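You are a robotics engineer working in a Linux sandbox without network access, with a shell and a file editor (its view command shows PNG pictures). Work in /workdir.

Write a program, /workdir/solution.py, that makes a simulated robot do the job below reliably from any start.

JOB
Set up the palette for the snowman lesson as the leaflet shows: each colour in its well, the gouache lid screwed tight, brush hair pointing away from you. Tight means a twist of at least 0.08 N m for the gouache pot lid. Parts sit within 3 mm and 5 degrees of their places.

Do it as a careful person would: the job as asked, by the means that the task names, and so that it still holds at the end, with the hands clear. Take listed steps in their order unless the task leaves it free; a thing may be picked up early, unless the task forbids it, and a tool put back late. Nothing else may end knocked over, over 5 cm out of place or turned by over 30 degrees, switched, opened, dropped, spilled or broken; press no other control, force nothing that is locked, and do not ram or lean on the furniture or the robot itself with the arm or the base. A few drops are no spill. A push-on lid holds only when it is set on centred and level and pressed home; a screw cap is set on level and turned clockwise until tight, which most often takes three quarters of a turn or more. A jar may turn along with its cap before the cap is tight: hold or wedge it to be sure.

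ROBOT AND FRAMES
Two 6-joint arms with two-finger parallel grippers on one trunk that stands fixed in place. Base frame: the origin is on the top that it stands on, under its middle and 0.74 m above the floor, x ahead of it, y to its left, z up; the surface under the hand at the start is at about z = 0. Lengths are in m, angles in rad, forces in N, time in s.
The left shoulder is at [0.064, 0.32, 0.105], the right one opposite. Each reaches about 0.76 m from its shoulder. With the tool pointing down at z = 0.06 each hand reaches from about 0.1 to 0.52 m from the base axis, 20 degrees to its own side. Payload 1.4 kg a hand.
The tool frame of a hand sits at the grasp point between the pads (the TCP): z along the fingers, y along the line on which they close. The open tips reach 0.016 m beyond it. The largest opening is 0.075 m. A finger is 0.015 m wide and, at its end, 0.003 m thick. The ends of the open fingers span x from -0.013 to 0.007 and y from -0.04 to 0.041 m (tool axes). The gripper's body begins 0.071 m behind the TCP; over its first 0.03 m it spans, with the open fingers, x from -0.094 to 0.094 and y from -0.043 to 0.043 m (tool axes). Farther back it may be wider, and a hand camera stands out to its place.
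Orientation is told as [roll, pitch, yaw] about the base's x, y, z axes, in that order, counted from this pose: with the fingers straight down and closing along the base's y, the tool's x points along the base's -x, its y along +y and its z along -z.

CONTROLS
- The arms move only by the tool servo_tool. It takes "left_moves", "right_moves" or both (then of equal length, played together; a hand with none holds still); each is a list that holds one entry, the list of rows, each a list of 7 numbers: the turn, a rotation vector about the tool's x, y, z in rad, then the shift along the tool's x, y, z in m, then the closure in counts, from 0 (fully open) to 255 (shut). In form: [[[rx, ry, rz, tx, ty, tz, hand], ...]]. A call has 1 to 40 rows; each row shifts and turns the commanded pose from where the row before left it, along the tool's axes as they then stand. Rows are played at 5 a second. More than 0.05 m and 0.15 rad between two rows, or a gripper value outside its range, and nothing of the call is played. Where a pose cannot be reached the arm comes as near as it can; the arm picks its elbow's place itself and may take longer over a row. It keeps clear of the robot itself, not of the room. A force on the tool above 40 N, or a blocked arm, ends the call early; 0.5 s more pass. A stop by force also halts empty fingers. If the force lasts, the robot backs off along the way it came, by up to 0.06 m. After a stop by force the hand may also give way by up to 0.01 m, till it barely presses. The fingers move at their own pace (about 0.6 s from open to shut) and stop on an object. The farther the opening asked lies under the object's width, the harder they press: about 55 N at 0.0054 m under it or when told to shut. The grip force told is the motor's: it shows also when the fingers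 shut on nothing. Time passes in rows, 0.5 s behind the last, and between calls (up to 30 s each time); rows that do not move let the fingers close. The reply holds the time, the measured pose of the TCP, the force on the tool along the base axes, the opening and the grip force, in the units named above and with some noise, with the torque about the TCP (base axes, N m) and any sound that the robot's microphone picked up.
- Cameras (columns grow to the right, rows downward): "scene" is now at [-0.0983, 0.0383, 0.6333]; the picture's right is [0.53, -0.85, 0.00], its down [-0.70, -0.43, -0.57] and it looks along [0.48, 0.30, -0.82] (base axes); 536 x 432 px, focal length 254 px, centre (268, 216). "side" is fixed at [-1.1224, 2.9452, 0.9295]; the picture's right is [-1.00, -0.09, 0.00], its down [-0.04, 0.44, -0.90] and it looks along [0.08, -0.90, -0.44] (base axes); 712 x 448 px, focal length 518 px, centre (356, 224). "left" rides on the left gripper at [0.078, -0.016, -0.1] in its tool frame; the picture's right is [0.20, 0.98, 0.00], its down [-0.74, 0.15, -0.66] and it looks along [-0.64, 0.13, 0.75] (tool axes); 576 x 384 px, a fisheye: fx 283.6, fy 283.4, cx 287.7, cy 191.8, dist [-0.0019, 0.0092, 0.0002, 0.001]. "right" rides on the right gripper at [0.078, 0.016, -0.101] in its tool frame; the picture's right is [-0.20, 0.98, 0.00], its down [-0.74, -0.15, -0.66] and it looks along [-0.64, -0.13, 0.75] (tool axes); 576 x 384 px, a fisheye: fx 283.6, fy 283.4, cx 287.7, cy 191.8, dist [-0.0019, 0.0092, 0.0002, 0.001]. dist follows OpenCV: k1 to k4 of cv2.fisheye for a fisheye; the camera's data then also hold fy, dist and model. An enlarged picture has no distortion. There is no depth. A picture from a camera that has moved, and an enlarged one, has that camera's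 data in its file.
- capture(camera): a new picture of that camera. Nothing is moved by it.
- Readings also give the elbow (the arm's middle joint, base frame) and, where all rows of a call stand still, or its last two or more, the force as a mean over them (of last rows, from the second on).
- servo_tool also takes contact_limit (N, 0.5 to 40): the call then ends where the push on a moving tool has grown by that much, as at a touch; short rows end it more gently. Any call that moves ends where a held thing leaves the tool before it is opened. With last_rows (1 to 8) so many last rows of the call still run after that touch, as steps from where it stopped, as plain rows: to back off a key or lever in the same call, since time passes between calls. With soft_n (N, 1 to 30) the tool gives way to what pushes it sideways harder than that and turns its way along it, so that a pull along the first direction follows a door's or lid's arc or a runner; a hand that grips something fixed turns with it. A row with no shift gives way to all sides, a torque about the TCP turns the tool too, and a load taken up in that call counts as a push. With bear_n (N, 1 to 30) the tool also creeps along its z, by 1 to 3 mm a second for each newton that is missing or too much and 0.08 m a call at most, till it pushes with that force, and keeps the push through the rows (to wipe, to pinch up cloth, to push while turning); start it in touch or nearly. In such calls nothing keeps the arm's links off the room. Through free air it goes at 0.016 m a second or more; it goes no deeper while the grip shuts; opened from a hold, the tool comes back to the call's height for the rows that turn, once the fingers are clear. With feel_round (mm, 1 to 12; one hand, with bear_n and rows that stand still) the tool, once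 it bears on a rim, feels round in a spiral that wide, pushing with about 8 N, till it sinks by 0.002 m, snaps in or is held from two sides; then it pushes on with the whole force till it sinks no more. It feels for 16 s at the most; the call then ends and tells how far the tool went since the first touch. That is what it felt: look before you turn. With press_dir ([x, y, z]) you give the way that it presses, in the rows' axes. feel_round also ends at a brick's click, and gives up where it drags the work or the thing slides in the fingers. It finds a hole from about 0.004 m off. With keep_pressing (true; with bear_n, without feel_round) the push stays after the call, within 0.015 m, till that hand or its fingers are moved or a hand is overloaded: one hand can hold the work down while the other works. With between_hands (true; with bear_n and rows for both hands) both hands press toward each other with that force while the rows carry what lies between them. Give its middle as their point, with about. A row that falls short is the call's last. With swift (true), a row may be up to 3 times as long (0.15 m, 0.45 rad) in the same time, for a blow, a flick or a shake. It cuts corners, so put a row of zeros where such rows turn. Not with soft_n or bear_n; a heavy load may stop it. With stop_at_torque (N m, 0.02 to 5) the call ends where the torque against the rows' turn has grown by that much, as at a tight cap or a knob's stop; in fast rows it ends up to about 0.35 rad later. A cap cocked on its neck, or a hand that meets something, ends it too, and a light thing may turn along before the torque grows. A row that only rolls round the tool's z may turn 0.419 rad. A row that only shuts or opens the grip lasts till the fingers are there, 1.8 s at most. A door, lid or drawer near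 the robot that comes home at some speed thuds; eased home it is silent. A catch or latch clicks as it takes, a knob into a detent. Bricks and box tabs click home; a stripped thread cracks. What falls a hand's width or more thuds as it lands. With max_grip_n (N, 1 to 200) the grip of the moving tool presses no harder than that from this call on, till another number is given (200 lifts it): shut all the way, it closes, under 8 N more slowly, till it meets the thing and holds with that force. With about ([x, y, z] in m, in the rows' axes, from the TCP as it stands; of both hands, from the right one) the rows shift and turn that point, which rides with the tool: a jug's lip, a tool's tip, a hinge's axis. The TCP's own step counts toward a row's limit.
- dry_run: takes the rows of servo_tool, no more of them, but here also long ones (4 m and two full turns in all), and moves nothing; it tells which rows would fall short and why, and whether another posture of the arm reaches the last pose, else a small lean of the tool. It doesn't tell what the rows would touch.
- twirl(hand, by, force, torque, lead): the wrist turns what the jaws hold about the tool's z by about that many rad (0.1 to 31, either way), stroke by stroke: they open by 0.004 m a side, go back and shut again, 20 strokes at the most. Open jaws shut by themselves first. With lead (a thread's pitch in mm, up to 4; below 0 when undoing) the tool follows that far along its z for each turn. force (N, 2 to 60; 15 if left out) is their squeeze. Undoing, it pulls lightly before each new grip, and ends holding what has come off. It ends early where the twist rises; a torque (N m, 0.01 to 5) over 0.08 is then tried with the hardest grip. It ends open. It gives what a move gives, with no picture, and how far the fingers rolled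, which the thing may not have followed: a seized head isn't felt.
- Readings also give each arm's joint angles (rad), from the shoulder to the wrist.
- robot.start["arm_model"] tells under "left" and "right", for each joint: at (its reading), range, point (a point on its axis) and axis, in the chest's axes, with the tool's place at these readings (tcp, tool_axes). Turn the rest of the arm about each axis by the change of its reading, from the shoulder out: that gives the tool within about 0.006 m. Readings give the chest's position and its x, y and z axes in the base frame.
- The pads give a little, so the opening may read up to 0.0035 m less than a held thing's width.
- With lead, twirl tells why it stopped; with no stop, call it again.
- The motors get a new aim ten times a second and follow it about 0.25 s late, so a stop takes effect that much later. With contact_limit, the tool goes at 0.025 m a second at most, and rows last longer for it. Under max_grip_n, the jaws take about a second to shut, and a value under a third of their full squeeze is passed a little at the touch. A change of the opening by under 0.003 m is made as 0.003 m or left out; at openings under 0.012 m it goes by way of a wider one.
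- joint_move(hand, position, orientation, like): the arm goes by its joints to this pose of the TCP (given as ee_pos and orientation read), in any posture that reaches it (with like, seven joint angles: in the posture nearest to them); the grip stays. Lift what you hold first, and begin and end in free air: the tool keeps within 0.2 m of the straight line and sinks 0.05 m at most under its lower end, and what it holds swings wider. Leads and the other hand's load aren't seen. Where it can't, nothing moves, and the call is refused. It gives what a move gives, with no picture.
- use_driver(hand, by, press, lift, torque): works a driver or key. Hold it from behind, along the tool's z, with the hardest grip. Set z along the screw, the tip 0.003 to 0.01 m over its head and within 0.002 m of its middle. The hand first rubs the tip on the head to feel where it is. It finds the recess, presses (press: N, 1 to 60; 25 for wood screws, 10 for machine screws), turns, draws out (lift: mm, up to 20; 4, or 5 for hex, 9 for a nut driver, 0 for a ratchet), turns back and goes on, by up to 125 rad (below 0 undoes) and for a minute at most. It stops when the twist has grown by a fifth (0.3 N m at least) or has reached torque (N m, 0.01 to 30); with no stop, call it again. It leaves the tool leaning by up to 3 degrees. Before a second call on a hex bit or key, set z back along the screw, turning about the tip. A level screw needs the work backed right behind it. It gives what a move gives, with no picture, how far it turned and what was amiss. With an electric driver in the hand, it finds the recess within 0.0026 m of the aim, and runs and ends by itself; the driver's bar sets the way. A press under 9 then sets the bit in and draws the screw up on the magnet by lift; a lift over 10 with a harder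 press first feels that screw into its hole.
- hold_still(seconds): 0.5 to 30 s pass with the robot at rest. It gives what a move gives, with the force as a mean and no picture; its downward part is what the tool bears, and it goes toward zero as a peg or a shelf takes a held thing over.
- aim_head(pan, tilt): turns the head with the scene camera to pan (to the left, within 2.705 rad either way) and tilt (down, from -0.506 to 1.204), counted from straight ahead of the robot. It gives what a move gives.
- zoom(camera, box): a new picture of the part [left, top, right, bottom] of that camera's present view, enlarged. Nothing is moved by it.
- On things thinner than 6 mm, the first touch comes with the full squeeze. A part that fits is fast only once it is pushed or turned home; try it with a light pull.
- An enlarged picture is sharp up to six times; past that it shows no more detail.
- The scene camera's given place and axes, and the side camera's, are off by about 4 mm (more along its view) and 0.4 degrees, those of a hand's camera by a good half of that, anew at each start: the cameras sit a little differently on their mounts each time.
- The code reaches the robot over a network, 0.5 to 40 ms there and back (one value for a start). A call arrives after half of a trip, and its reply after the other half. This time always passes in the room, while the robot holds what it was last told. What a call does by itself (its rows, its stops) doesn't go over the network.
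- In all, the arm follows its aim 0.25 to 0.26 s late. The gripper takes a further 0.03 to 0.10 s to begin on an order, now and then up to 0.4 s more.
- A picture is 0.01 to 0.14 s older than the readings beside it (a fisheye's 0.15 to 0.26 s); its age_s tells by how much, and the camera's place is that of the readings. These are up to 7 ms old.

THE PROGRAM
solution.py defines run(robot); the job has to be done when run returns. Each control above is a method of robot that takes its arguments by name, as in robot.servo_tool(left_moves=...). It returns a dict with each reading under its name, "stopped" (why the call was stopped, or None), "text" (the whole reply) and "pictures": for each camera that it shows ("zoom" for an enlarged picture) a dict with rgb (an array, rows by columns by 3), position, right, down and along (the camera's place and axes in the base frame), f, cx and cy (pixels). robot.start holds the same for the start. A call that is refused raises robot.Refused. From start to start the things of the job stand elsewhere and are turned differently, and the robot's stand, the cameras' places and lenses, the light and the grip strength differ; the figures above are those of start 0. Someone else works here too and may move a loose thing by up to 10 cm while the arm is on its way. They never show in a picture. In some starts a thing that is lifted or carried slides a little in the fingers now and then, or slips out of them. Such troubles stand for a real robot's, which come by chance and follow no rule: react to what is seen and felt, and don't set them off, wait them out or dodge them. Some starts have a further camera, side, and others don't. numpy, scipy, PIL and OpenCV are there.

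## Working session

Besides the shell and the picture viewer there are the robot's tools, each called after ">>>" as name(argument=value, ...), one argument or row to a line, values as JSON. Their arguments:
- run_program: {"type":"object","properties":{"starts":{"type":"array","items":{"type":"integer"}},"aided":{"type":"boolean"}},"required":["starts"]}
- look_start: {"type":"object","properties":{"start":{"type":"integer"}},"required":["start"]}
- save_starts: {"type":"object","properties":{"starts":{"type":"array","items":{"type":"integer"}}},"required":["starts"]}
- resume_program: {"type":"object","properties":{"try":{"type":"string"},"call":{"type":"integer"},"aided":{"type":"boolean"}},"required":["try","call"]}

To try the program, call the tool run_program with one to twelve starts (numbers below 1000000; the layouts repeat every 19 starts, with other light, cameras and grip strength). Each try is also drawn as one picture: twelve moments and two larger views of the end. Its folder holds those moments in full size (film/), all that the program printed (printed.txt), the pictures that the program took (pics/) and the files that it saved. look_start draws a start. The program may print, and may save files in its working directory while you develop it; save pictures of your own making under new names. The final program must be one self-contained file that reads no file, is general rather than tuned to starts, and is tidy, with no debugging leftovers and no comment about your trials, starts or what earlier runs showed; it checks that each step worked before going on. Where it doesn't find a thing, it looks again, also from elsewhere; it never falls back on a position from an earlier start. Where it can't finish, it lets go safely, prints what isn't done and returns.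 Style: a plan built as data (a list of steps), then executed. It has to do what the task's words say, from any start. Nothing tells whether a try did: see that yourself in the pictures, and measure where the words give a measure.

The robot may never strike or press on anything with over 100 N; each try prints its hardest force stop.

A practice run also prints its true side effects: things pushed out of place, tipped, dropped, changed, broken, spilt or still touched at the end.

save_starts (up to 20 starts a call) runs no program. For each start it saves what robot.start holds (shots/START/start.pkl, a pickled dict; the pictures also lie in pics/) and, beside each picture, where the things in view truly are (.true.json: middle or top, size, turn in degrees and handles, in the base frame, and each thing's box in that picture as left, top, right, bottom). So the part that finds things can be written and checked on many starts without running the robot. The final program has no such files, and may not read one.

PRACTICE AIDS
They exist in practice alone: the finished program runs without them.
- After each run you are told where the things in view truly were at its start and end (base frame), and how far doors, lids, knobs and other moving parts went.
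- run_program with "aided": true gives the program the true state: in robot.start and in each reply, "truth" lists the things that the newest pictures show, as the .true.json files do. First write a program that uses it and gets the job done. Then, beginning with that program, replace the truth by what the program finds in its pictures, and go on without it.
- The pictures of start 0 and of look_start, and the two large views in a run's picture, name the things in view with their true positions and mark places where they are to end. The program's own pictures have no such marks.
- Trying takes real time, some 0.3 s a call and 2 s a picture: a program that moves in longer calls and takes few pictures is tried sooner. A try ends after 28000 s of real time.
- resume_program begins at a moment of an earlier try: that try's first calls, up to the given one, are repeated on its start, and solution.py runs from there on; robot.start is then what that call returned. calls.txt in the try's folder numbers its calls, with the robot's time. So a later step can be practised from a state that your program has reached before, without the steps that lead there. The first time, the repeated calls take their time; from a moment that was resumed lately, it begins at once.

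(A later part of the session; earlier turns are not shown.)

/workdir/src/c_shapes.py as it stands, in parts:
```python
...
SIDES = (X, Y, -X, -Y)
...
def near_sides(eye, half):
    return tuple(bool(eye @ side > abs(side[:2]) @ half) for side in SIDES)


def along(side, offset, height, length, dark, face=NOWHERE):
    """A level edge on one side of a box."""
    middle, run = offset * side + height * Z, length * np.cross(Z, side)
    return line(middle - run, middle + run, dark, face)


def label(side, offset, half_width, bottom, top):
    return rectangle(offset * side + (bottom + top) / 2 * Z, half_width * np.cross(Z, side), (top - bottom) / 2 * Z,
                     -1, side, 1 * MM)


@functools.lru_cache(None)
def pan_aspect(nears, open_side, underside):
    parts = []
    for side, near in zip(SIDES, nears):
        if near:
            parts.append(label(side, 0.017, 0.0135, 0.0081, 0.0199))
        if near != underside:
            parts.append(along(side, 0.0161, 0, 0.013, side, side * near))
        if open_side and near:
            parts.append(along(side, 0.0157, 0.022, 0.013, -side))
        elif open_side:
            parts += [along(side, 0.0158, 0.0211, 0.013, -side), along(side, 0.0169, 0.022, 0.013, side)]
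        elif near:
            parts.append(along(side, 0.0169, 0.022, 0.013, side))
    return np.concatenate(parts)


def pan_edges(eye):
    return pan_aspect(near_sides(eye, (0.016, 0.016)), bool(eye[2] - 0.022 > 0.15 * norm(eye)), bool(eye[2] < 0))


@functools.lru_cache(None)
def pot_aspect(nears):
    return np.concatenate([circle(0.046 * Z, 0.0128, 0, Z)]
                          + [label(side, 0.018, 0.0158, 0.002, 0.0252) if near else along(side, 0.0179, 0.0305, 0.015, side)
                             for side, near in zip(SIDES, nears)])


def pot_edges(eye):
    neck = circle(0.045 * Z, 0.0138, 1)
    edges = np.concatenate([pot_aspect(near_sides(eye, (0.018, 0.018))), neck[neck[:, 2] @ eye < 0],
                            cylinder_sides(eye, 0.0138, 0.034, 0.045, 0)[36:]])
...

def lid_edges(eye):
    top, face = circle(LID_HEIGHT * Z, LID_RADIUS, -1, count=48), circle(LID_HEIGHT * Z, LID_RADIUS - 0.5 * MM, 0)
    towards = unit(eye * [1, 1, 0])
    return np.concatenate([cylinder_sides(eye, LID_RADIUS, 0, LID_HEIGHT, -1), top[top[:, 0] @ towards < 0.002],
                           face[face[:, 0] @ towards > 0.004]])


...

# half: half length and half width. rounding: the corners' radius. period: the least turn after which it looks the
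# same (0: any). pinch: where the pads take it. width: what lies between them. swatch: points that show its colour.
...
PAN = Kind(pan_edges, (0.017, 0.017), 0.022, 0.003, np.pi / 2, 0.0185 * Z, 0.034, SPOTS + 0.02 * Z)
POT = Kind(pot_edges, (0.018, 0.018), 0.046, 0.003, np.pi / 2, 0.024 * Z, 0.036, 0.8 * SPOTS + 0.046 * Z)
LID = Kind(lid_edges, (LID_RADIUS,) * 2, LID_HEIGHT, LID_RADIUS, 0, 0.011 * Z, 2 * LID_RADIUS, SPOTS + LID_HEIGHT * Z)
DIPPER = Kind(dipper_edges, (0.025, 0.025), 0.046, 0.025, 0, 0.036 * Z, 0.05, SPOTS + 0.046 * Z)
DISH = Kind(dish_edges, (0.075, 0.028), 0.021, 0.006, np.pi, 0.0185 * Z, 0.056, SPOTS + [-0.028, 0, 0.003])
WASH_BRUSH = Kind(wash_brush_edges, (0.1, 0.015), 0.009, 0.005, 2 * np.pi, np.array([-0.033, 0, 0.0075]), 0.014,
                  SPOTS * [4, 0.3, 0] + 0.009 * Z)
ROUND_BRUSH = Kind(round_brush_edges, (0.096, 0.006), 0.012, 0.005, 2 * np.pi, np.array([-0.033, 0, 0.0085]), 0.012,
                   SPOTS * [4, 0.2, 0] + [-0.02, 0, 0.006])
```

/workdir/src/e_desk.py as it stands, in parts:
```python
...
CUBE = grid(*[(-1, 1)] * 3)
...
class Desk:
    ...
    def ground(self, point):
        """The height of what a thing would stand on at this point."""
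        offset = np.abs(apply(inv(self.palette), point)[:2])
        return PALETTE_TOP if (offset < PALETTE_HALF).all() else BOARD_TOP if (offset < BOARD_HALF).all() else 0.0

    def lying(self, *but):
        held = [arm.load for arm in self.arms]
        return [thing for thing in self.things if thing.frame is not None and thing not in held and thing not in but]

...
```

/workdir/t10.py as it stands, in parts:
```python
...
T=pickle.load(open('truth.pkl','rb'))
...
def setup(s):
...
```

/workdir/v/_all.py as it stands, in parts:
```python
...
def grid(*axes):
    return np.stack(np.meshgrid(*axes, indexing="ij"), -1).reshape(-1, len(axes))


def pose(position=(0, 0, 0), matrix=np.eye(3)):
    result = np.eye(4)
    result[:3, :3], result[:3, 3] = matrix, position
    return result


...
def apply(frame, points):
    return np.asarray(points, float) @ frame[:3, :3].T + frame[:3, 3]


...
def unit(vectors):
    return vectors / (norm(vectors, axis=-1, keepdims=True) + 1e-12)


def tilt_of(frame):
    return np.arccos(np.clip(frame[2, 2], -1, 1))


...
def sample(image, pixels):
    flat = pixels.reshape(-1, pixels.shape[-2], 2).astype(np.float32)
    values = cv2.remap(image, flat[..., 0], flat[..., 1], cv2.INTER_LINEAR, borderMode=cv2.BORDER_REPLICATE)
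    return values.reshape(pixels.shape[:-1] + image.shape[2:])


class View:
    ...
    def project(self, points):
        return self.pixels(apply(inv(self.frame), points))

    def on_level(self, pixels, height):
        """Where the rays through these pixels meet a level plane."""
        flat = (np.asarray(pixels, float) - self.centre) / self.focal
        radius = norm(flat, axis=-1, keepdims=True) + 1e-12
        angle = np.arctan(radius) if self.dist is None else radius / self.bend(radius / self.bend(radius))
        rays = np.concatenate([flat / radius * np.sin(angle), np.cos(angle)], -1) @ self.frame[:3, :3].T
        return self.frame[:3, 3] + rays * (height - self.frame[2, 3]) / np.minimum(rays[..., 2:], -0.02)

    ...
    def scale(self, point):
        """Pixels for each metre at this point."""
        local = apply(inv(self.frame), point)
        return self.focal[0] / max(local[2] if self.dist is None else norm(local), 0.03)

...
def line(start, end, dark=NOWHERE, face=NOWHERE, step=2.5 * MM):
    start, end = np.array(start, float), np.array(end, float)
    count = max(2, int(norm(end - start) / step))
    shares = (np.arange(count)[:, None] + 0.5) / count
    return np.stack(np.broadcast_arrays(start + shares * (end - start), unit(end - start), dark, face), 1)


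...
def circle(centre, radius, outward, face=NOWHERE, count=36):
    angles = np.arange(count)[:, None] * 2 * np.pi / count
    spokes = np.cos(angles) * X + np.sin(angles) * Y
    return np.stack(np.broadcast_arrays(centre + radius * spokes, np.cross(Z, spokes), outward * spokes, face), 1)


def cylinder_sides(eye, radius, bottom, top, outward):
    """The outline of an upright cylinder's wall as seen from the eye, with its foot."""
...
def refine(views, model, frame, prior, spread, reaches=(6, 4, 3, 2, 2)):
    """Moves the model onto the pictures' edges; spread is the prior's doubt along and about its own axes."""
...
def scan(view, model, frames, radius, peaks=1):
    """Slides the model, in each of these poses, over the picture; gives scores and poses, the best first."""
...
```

View /workdir/v/a.png

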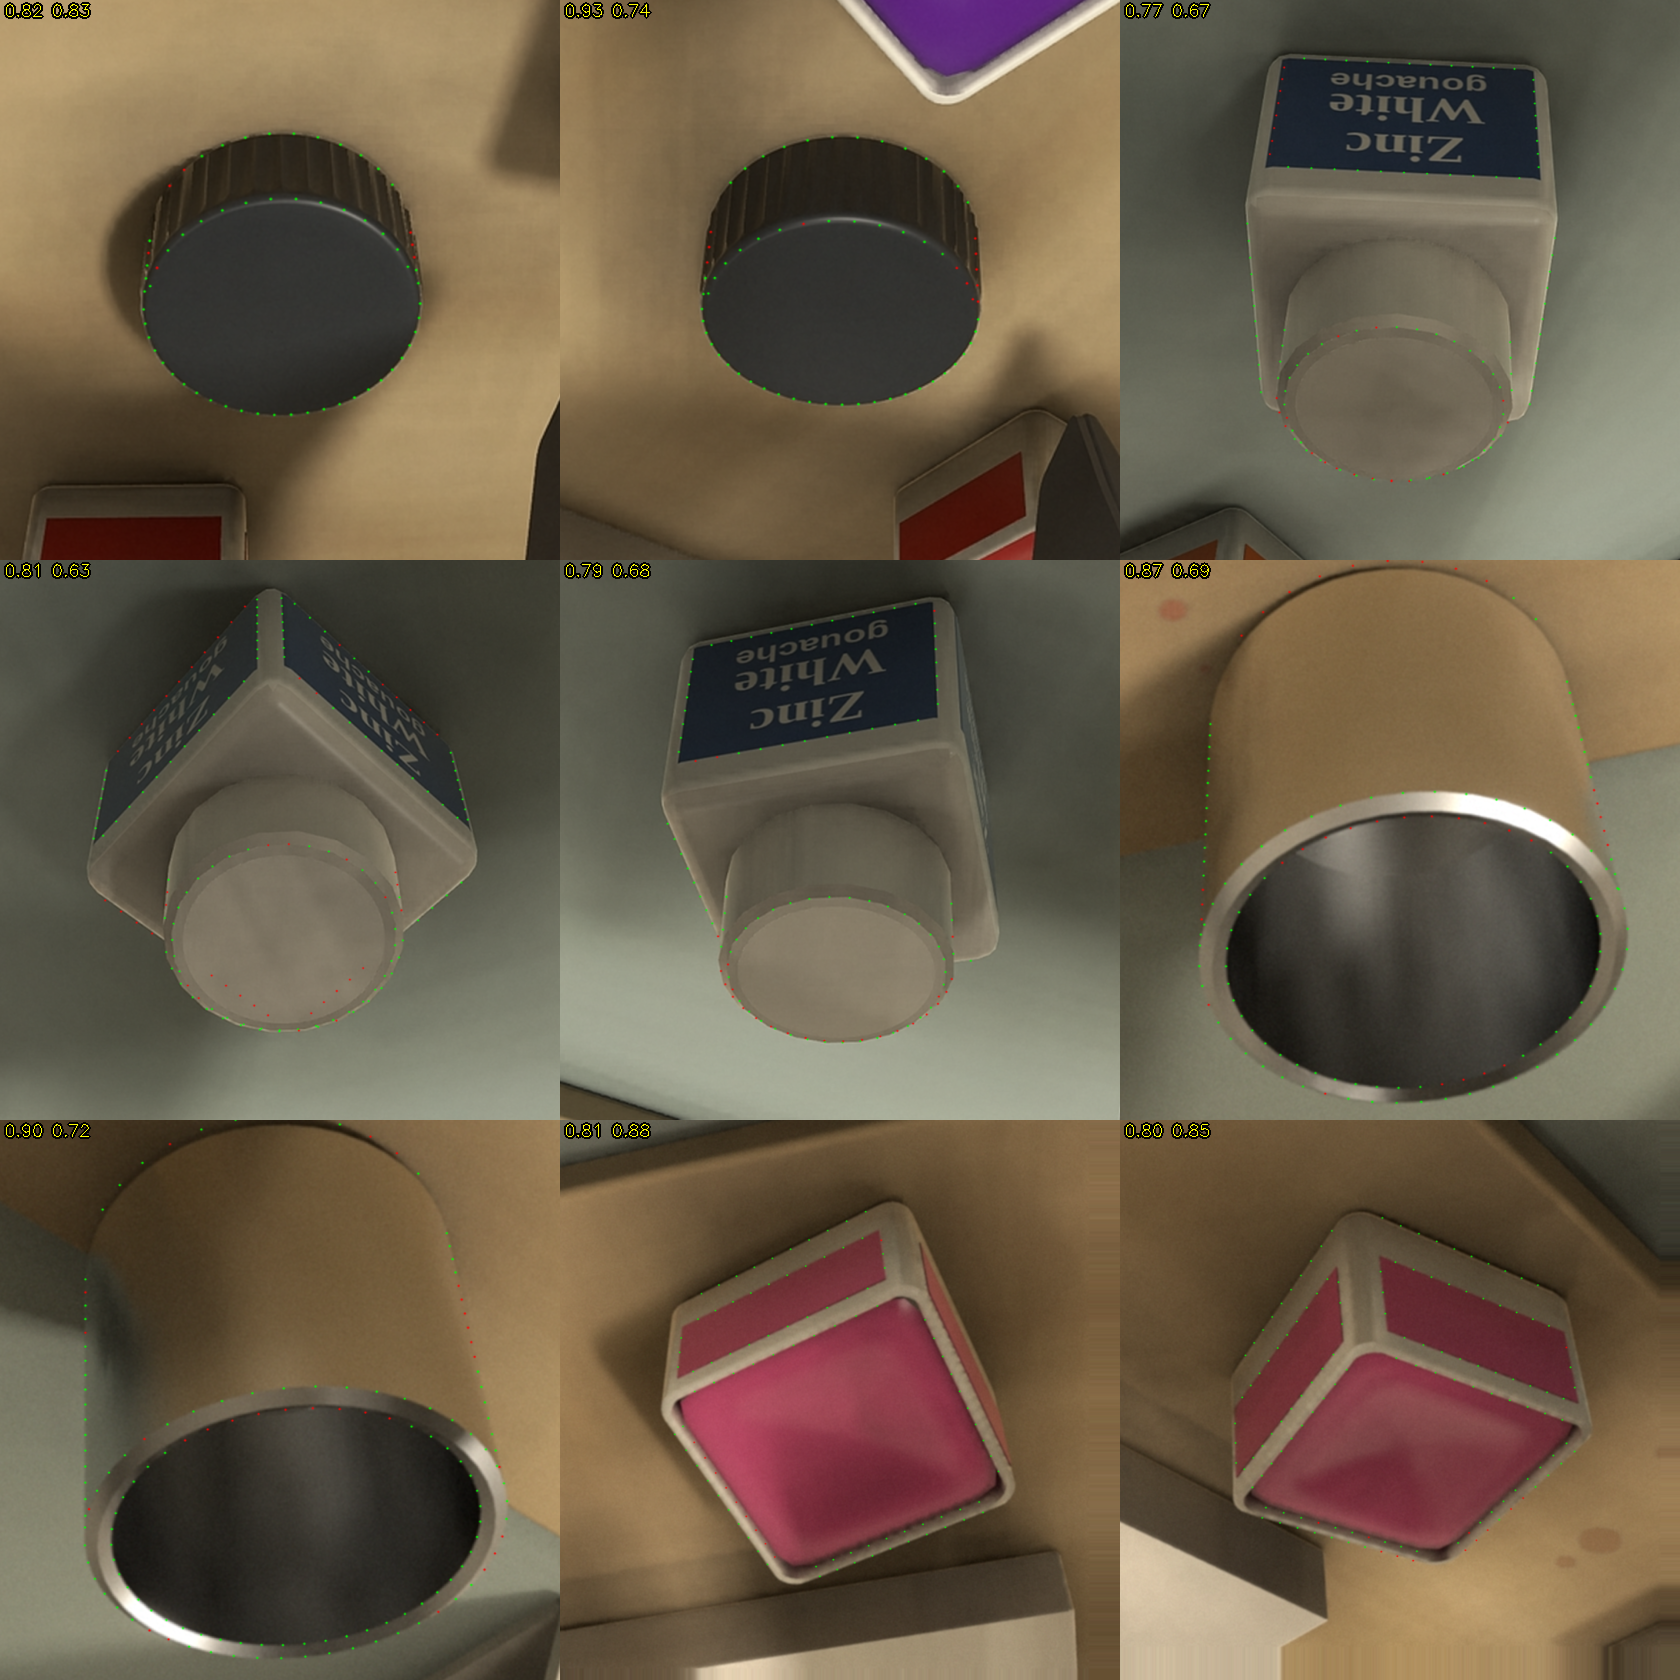

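```bash
cd /workdir && python3 - <<'E'
import re
s=open('src/c_shapes.py').read()
a=s.index('@functools.lru_cache(None)\ndef pot_aspect'); b=s.index('def lid_edges')
s=s[:a]+'''@functools.lru_cache(None)
def pot_aspect(nears):
    return np.concatenate([circle(0.0455 * Z, 0.0139, 0)]
                          + [label(side, 0.018, 0.0158, 0.002, 0.0252) if near else along(side, 0.0179, 0.0305, 0.015, side)
                             for side, near in zip(SIDES, nears)])


def pot_edges(eye):
    edges = np.concatenate([pot_aspect(near_sides(eye, (0.018, 0.018))), cylinder_sides(eye, 0.014, 0.036, 0.045, 0)[36:]])
    sight = eye - edges[:, 0]
    nearest = np.clip(-(edges[:, 0, :2] * sight[:, :2]).sum(1) / (sight[:, :2] ** 2).sum(1), 0, 1)
    passing = edges[:, 0] + nearest[:, None] * sight
    behind_neck = (norm(passing[:, :2], axis=1) < 0.0145) & (passing[:, 2] < 0.052) & (edges[:, 0, 2] < 0.032)
    return edges[~behind_neck]


'''+s[b:]
a=s.index('@functools.lru_cache(None)\ndef wash_brush_aspect'); b=s.index('# half: half length')
s=s[:a]+'''@functools.lru_cache(None)
def wash_brush_aspect(nears):
    end = 0.001 if nears[2] else 0.0085
    parts = [line([-0.0996, -0.005, end], [-0.0996, 0.005, end], step=1.2 * MM)]
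    parts += [line([x, -0.013, 0.009], [x, 0.013, 0.009], dark) for x, dark in ((0.0603, NOWHERE), (0.0703, -X))]
    for side, near in ((1, nears[1]), (-1, nears[3])):
        corners = np.array([[-0.097, 0.007], [0.006, 0.007], [0.036, 0.015], [0.06, 0.015]]) * [1, side]
        corners = np.c_[corners, [0.0005 if near else 0.0085] * 4]
        parts += [line(start, end, step=3 * MM) for start, end in zip(corners, corners[1:])]
    return np.concatenate(parts)


def wash_brush_edges(eye):
    return wash_brush_aspect(near_sides(eye, (0.1, 0.007)))


def round_brush_edges(eye):
    towards = unit((eye - 0.006 * Z) * [0, 1, 1])
    across = np.cross(X, towards)
    parts = []
    for side in (across, -across):
        for start, end in (((-0.095, 0.0031), (-0.074, 0.006)), ((-0.074, 0.006), (0.04, 0.006)),
                           ((0.07, 0.0055), (0.081, 0.0056)), ((0.085, 0.0048), (0.095, 0.0008))):
            parts.append(line(*(x * X + 0.006 * Z + radius * side for x, radius in (start, end)), step=3 * MM))
    for x, radius, dark in ((-0.095, 0.0031, NOWHERE), (0.04, 0.006, -X), (0.0685, 0.0052, X)):
        middle = x * X + 0.006 * Z + 0.9 * radius * towards * (-1 if x < 0 and eye[0] < x else 1)
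        parts.append(line(middle - 0.6 * radius * across, middle + 0.6 * radius * across, dark, step=0.8 * MM))
    return np.concatenate(parts)


'''+s[b:]
open('src/c_shapes.py','w').write(s)
E
cat > src/f_finding.py <<'E'
# ------------------------------------------------------------ finding things

Sighting = namedtuple("Sighting", "kind frame score colour")
LEVEL, TIPPED, FALLEN = (0,), (0, 12 * DEG, 24 * DEG), (45 * DEG, 65 * DEG, 90 * DEG, np.pi)
LOOSE = [0.03, 0.03, 0.005, 0.15, 0.15, 0.3]


def stances(kind, tilts):
    """Rotations to try: level, or tipped by these angles over one of its edges."""
    step = min(10 * DEG, 0.009 / kind.half[0]) if kind.period else 45 * DEG
    turns = []
    for tilt in tilts:
        span = kind.period if tilt % np.pi == 0 else 2 * np.pi
        turns += [rot(yaw * Z) @ rot(tilt * X) for yaw in np.linspace(0, span, max(1, round(span / step)), False)]
    return turns


def resting(desk, kind, point, turn):
    """The pose with this rotation in which a thing would rest over this point."""
    corners = (CUBE * [*kind.half, kind.height / 2]) @ turn.T
    lowest = corners[corners[:, 2] < corners[:, 2].min() + 1 * MM].mean(0)
    middle = np.r_[point[:2], desk.ground(point + lowest) - lowest[2]]
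    return pose(middle - turn[:, 2] * kind.height / 2, turn)


def middle_of(kind, frame):
    return apply(frame, kind.height / 2 * Z)


def pinpoint(view, kind, guesses, radius, reaches=(5, 4, 3, 2, 2)):
    """The best fit near these guesses. Its score also counts how strong the edges are."""
    fits = [refine([view], kind.edges, frame, frame, LOOSE, reaches) for _, frame in scan(view, kind.edges, guesses, radius)[:5]]
    return max(fits, key=lambda fit: fit.score, default=Fit(guesses[0], 0.0, 0.0, None))


def colour_of(view, kind, frame):
    return np.median(sample(view.image, view.project(apply(frame, kind.swatch))[None])[0], 0)


def sweep(desk, views, kind, tilts):
    """All that looks like this kind of thing in these pictures."""
    turns, matches = stances(kind, tilts), []
    for view in views:
        pitch = 0.13 * view.focal[0]
        cells = grid(*(np.arange(size % pitch / 2, size, pitch) for size in view.size))
        for point in view.on_level(cells, 0.02):
            if desk.covers(point, 0.05) and view.scale(point) > 600:
                guesses = [resting(desk, kind, point, turn) for turn in turns]
                matches += [(score, middle_of(kind, frame), view)
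                            for score, frame in scan(view, kind.edges, guesses, 0.6 * pitch / view.scale(point), 3)[:40]
                            if score > 0.62]
    spots, sightings = [], []
    turns = stances(kind, TIPPED if tilts == LEVEL and kind.half[0] < 0.05 else tilts)
    for _, point, view in sorted(matches, key=lambda match: -match[0]):
        if len(spots) < (24 if kind is PAN else 16) and desk.covers(point) and all(norm(point - spot) > 0.02 for spot in spots):
            spots.append(point)
            fit = pinpoint(view, kind, [resting(desk, kind, point, turn) for turn in turns], 0.016)
            sightings.append(Sighting(kind, fit.frame, fit.score * min(1, fit.seen + 0.3), colour_of(view, kind, fit.frame)))
    return sightings
E
python3 - <<'E'
s=open('/workdir/src/e_desk.py').read()
s=s.replace('''    def lying(self''','''    def covers(self, point, margin=0.0):
        """Whether a loose thing could lie at this point."""
        x, y, _ = apply(inv(self.palette), point)
        back = 0.185 if abs(y) < 0.21 - margin else 0.3
        return -0.46 - margin < x < back + margin and -0.6 - margin < y < 0.62 + margin

    def lying(self''')
open('/workdir/src/e_desk.py','w').write(s)
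E
cat > t13.py <<'E'
from t10 import *
for s in map(int,sys.argv[1:]):
    desk,vs=setup(s); tiles=vs[1:]
    white=np.median(sample(vs[1].image,vs[1].project(apply(desk.palette,grid(np.linspace(-.04,.04,9),(.055,.112,-.125),(0,))))[None])[0],0); print('white',white.round())
    def near(b):
        n,d=min(((n,norm(np.array(x['centre'][:2])-b[:2])) for n,x in T[s%19].items()),key=lambda x:x[1]); return n[:4] if d<.025 else '-'
    for kind,name in((PAN,'pan'),(POT,'pot'),(LID,'lid'),(DIPPER,'dip'),(DISH,'dish'),(WASH_BRUSH,'wash'),(ROUND_BRUSH,'round')):
        t=time.time(); S=sorted(sweep(desk,tiles,kind,LEVEL),key=lambda x:-x.score)
        print(name,'%.1f'%(time.time()-t),' '.join('%s:%.2f t%d %s'%(near(middle_of(kind,x.frame)),x.score,tilt_of(x.frame)/DEG,(x.colour/white*100).round().astype(int)) for x in S[:14 if kind is PAN else 3]))
E
python3 t13.py 38 41 45 48 53 56
```

```text
palette 0.98 [-2.5 -3.1  2.3  1.1 -1.2 -0.1]
white [193. 181. 163.]
pan 2.7 oran:0.93 t2 [114  58  22] grey:0.89 t0 [58 61 67] leaf:0.87 t0 [34 74 20] turq:0.85 t0 [21 73 76] sien:0.85 t1 [47 28 21] red :0.84 t0 [101  23  21] red :0.82 t0 [101  23  21] ochr:0.82 t0 [90 73 34] blac:0.80 t0 [24 24 24] coba:0.79 t0 [23 38 94] coba:0.79 t0 [23 38 94] lemo:0.71 t4 [112 104  10] -:0.47 t18 [90 90 90] -:0.45 t24 [77 77 89]
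pot 2.4 -:0.73 t22 [92 93 94] sien:0.67 t28 [47 28 21] blac:0.65 t12 [59 63 62]
lid 0.7 blac:0.62 t25 [12 10  8] turq:0.61 t6 [17 61 64] blac:0.60 t25 [12 10  7]
dip 0.6 stee:0.88 t1 [35 36 38] -:0.53 t13 [88 87 88] -:0.49 t4 [51 63 84]
dish 3.4 mixi:0.99 t0 [53 64 84] mixi:0.99 t0 [53 64 86] mixi:0.99 t0 [53 64 86]
wash 7.6 teal:0.87 t0 [26 56 56] -:0.68 t2 [56 49 38] -:0.66 t4 [55 47 37]
round 14.7 -:0.85 t0 [64 21 21] -:0.77 t1 [77 76 75] -:0.73 t1 [76 76 75]
palette 0.98 [ 0.1 -1.8 -2.3 -1.8  5.8 -1.1]
white [216. 201. 178.]
pan 2.6 viol:0.90 t0 [50 28 75] leaf:0.89 t2 [41 78 28] coba:0.88 t1 [28 41 97] turq:0.87 t24 [21 72 75] rose:0.85 t3 [102  52  75] ochr:0.83 t2 [91 74 34] oran:0.82 t1 [116  59  17] grey:0.81 t1 [59 62 67] red :0.80 t2 [101  22  20] blac:0.79 t1 [24 24 24] sien:0.76 t4 [60 47 45] lemo:0.71 t0 [116 106  10] -:0.55 t11 [34 34 37] -:0.37 t10 [99 99 99]
pot 2.5 viol:0.79 t8 [52 32 75] sien:0.74 t14 [62 50 48] squa:0.68 t13 [118 127 143]
lid 0.7 -:0.92 t1 [35 36 38] viol:0.64 t23 [55 36 78] sien:0.60 t12 [62 50 50]
dip 0.6 stee:0.87 t0 [36 37 38] viol:0.56 t13 [62 46 87] -:0.47 t11 [87 20 18]
dish 3.6 mixi:0.95 t0 [48 60 83] mixi:0.95 t0 [48 60 83] mixi:0.95 t0 [48 60 83]
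wash 7.5 teal:0.95 t2 [25 53 54] teal:0.93 t2 [24 53 53] -:0.66 t5 [80 80 78]
round 14.5 -:0.84 t0 [65 23 22] -:0.76 t1 [88 87 84] -:0.75 t2 [79 78 77]
palette 0.98 [ 1.3  0.1 -8.5  8.7  4.2  2.1]
white [168. 152. 129.]
pan 2.5 viol:0.88 t0 [47 25 72] oran:0.87 t2 [106  51  12] leaf:0.86 t1 [34 71 20] grey:0.86 t1 [57 60 65] viol:0.86 t0 [47 25 72] ochr:0.86 t0 [87 69 32] red :0.86 t0 [97 21 19] turq:0.85 t0 [20 68 72] turq:0.84 t0 [20 68 72] blac:0.83 t1 [25 24 24] rose:0.83 t23 [99 46 69] coba:0.76 t0 [25 38 89] lemo:0.74 t0 [112 102  10] -:0.64 t12 [39 31 17]
pot 2.4 coba:0.76 t26 [24 37 88] squa:0.71 t20 [126 129 133] oran:0.64 t22 [98 47 11]
lid 0.7 -:0.95 t1 [30 31 33] ochr:0.59 t16 [36 28 13] ochr:0.58 t9 [80 63 29]
dip 0.6 stee:0.76 t0 [38 39 41] red :0.53 t11 [37 32 25] oran:0.52 t11 [105  51  18]
dish 3.3 mixi:0.93 t0 [46 56 76] mixi:0.92 t0 [46 56 76] mixi:0.92 t0 [46 56 76]
wash 7.5 teal:0.90 t0 [21 49 50] -:0.65 t6 [77 76 74] -:0.62 t3 [74 73 73]
round 14.7 -:0.76 t0 [63 20 19] -:0.73 t1 [81 80 79] -:0.71 t1 [84 83 82]
palette 0.98 [-1.8 -2.  -1.7  0.5  1.1 -3.2]
white [212. 189. 166.]
pan 2.4 leaf:0.94 t1 [36 75 20] ochr:0.94 t22 [90 73 35] oran:0.94 t2 [112  57  24] coba:0.92 t1 [25 39 96] grey:0.91 t19 [58 61 65] sien:0.91 t0 [49 29 22] rose:0.86 t1 [110  54  83] red :0.85 t0 [101  22  20] viol:0.85 t0 [51 26 77] turq:0.83 t2 [20 73 77] blac:0.83 t0 [25 24 24] lemo:0.83 t2 [112 105  16] -:0.50 t8 [89 89 91]
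pot 2.4 rose:0.81 t14 [110  56  84] oran:0.75 t13 [111  58  27] squa:0.70 t1 [118 127 135]
lid 0.7 -:0.90 t0 [47 48 51] grey:0.60 t23 [58 61 65] oran:0.59 t14 [111  58  23]
dip 0.6 stee:0.84 t0 [34 35 37] stee:0.83 t0 [34 35 36] -:0.47 t14 [75 61 28]
dish 3.7 mixi:0.91 t0 [50 62 83] mixi:0.89 t0 [51 61 83] mixi:0.89 t0 [51 61 83]
wash 7.9 teal:0.94 t2 [25 54 54] -:0.70 t2 [88 88 87] teal:0.66 t3 [24 51 51]
round 14.9 -:0.89 t0 [66 23 22] -:0.89 t0 [66 23 22] -:0.79 t0 [45 48 48]
palette 0.97 [-6.5 -0.3  6.4 -1.4 -6.4 -0.3]
white [177. 164. 147.]
pan 2.6 rose:0.93 t17 [110  51  80] viol:0.92 t2 [51 28 78] turq:0.92 t17 [23 69 72] coba:0.90 t2 [36 48 98] sien:0.89 t0 [49 30 23] red :0.89 t0 [102  24  22] ochr:0.88 t0 [90 72 33] oran:0.88 t3 [115  62  34] leaf:0.87 t13 [38 75 27] grey:0.87 t0 [58 61 66] blac:0.82 t0 [25 25 25] lemo:0.81 t0 [117 107   9] -:0.62 t11 [43 34 19] -:0.60 t14 [35 19 17]
pot 2.4 leaf:0.80 t25 [36 73 23] oran:0.71 t12 [116  64  38] squa:0.68 t2 [127 131 136]
lid 0.7 -:0.93 t2 [32 33 35] -:0.59 t12 [48 51 50] turq:0.56 t10 [33 69 71]
dip 0.4 stee:0.85 t0 [35 36 38] oran:0.55 t19 [116  56  27] coba:0.48 t23 [30 42 96]
dish 3.5 mixi:0.98 t0 [47 59 83] mixi:0.98 t0 [47 59 83] mixi:0.81 t1 [47 59 81]
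wash 7.7 -:0.94 t2 [23 52 52] -:0.70 t6 [52 56 55] -:0.69 t7 [76 75 73]
round 15.2 -:0.85 t1 [65 21 21] -:0.72 t0 [89 88 87] -:0.71 t1 [89 88 88]
palette 0.98 [-1.4 -0.9 -1.9  2.   1.9 -2.6]
white [199. 182. 155.]
pan 2.7 coba:0.90 t0 [23 38 95] grey:0.88 t0 [57 60 65] turq:0.87 t0 [20 72 75] red :0.87 t21 [94 22 20] ochr:0.86 t1 [89 72 33] leaf:0.84 t4 [36 72 24] sien:0.83 t0 [47 28 20] oran:0.82 t1 [115  56  12] viol:0.81 t0 [49 25 75] rose:0.77 t2 [110  60  83] blac:0.74 t1 [23 23 23] lemo:0.70 t2 [113 103   4] -:0.46 t7 [79 79 80] -:0.40 t12 [81 81 80]
pot 2.5 squa:0.82 t0 [112 113 114] leaf:0.76 t20 [37 72 25] viol:0.71 t26 [49 26 74]
lid 0.7 -:0.87 t0 [42 44 47] rose:0.58 t11 [109  56  82] blac:0.57 t13 [23 22 22]
dip 0.6 stee:0.84 t0 [37 38 40] viol:0.52 t10 [49 30 74] leaf:0.50 t17 [54 74 50]
dish 3.7 mixi:0.84 t0 [49 62 83] mixi:0.84 t0 [49 62 84] mixi:0.84 t0 [49 62 82]
wash 7.9 teal:0.94 t2 [25 53 53] -:0.66 t6 [59 58 54] -:0.62 t7 [51 55 55]
round 15.7 -:0.84 t0 [64 22 21] -:0.84 t0 [64 22 21] -:0.75 t1 [86 86 87]
```

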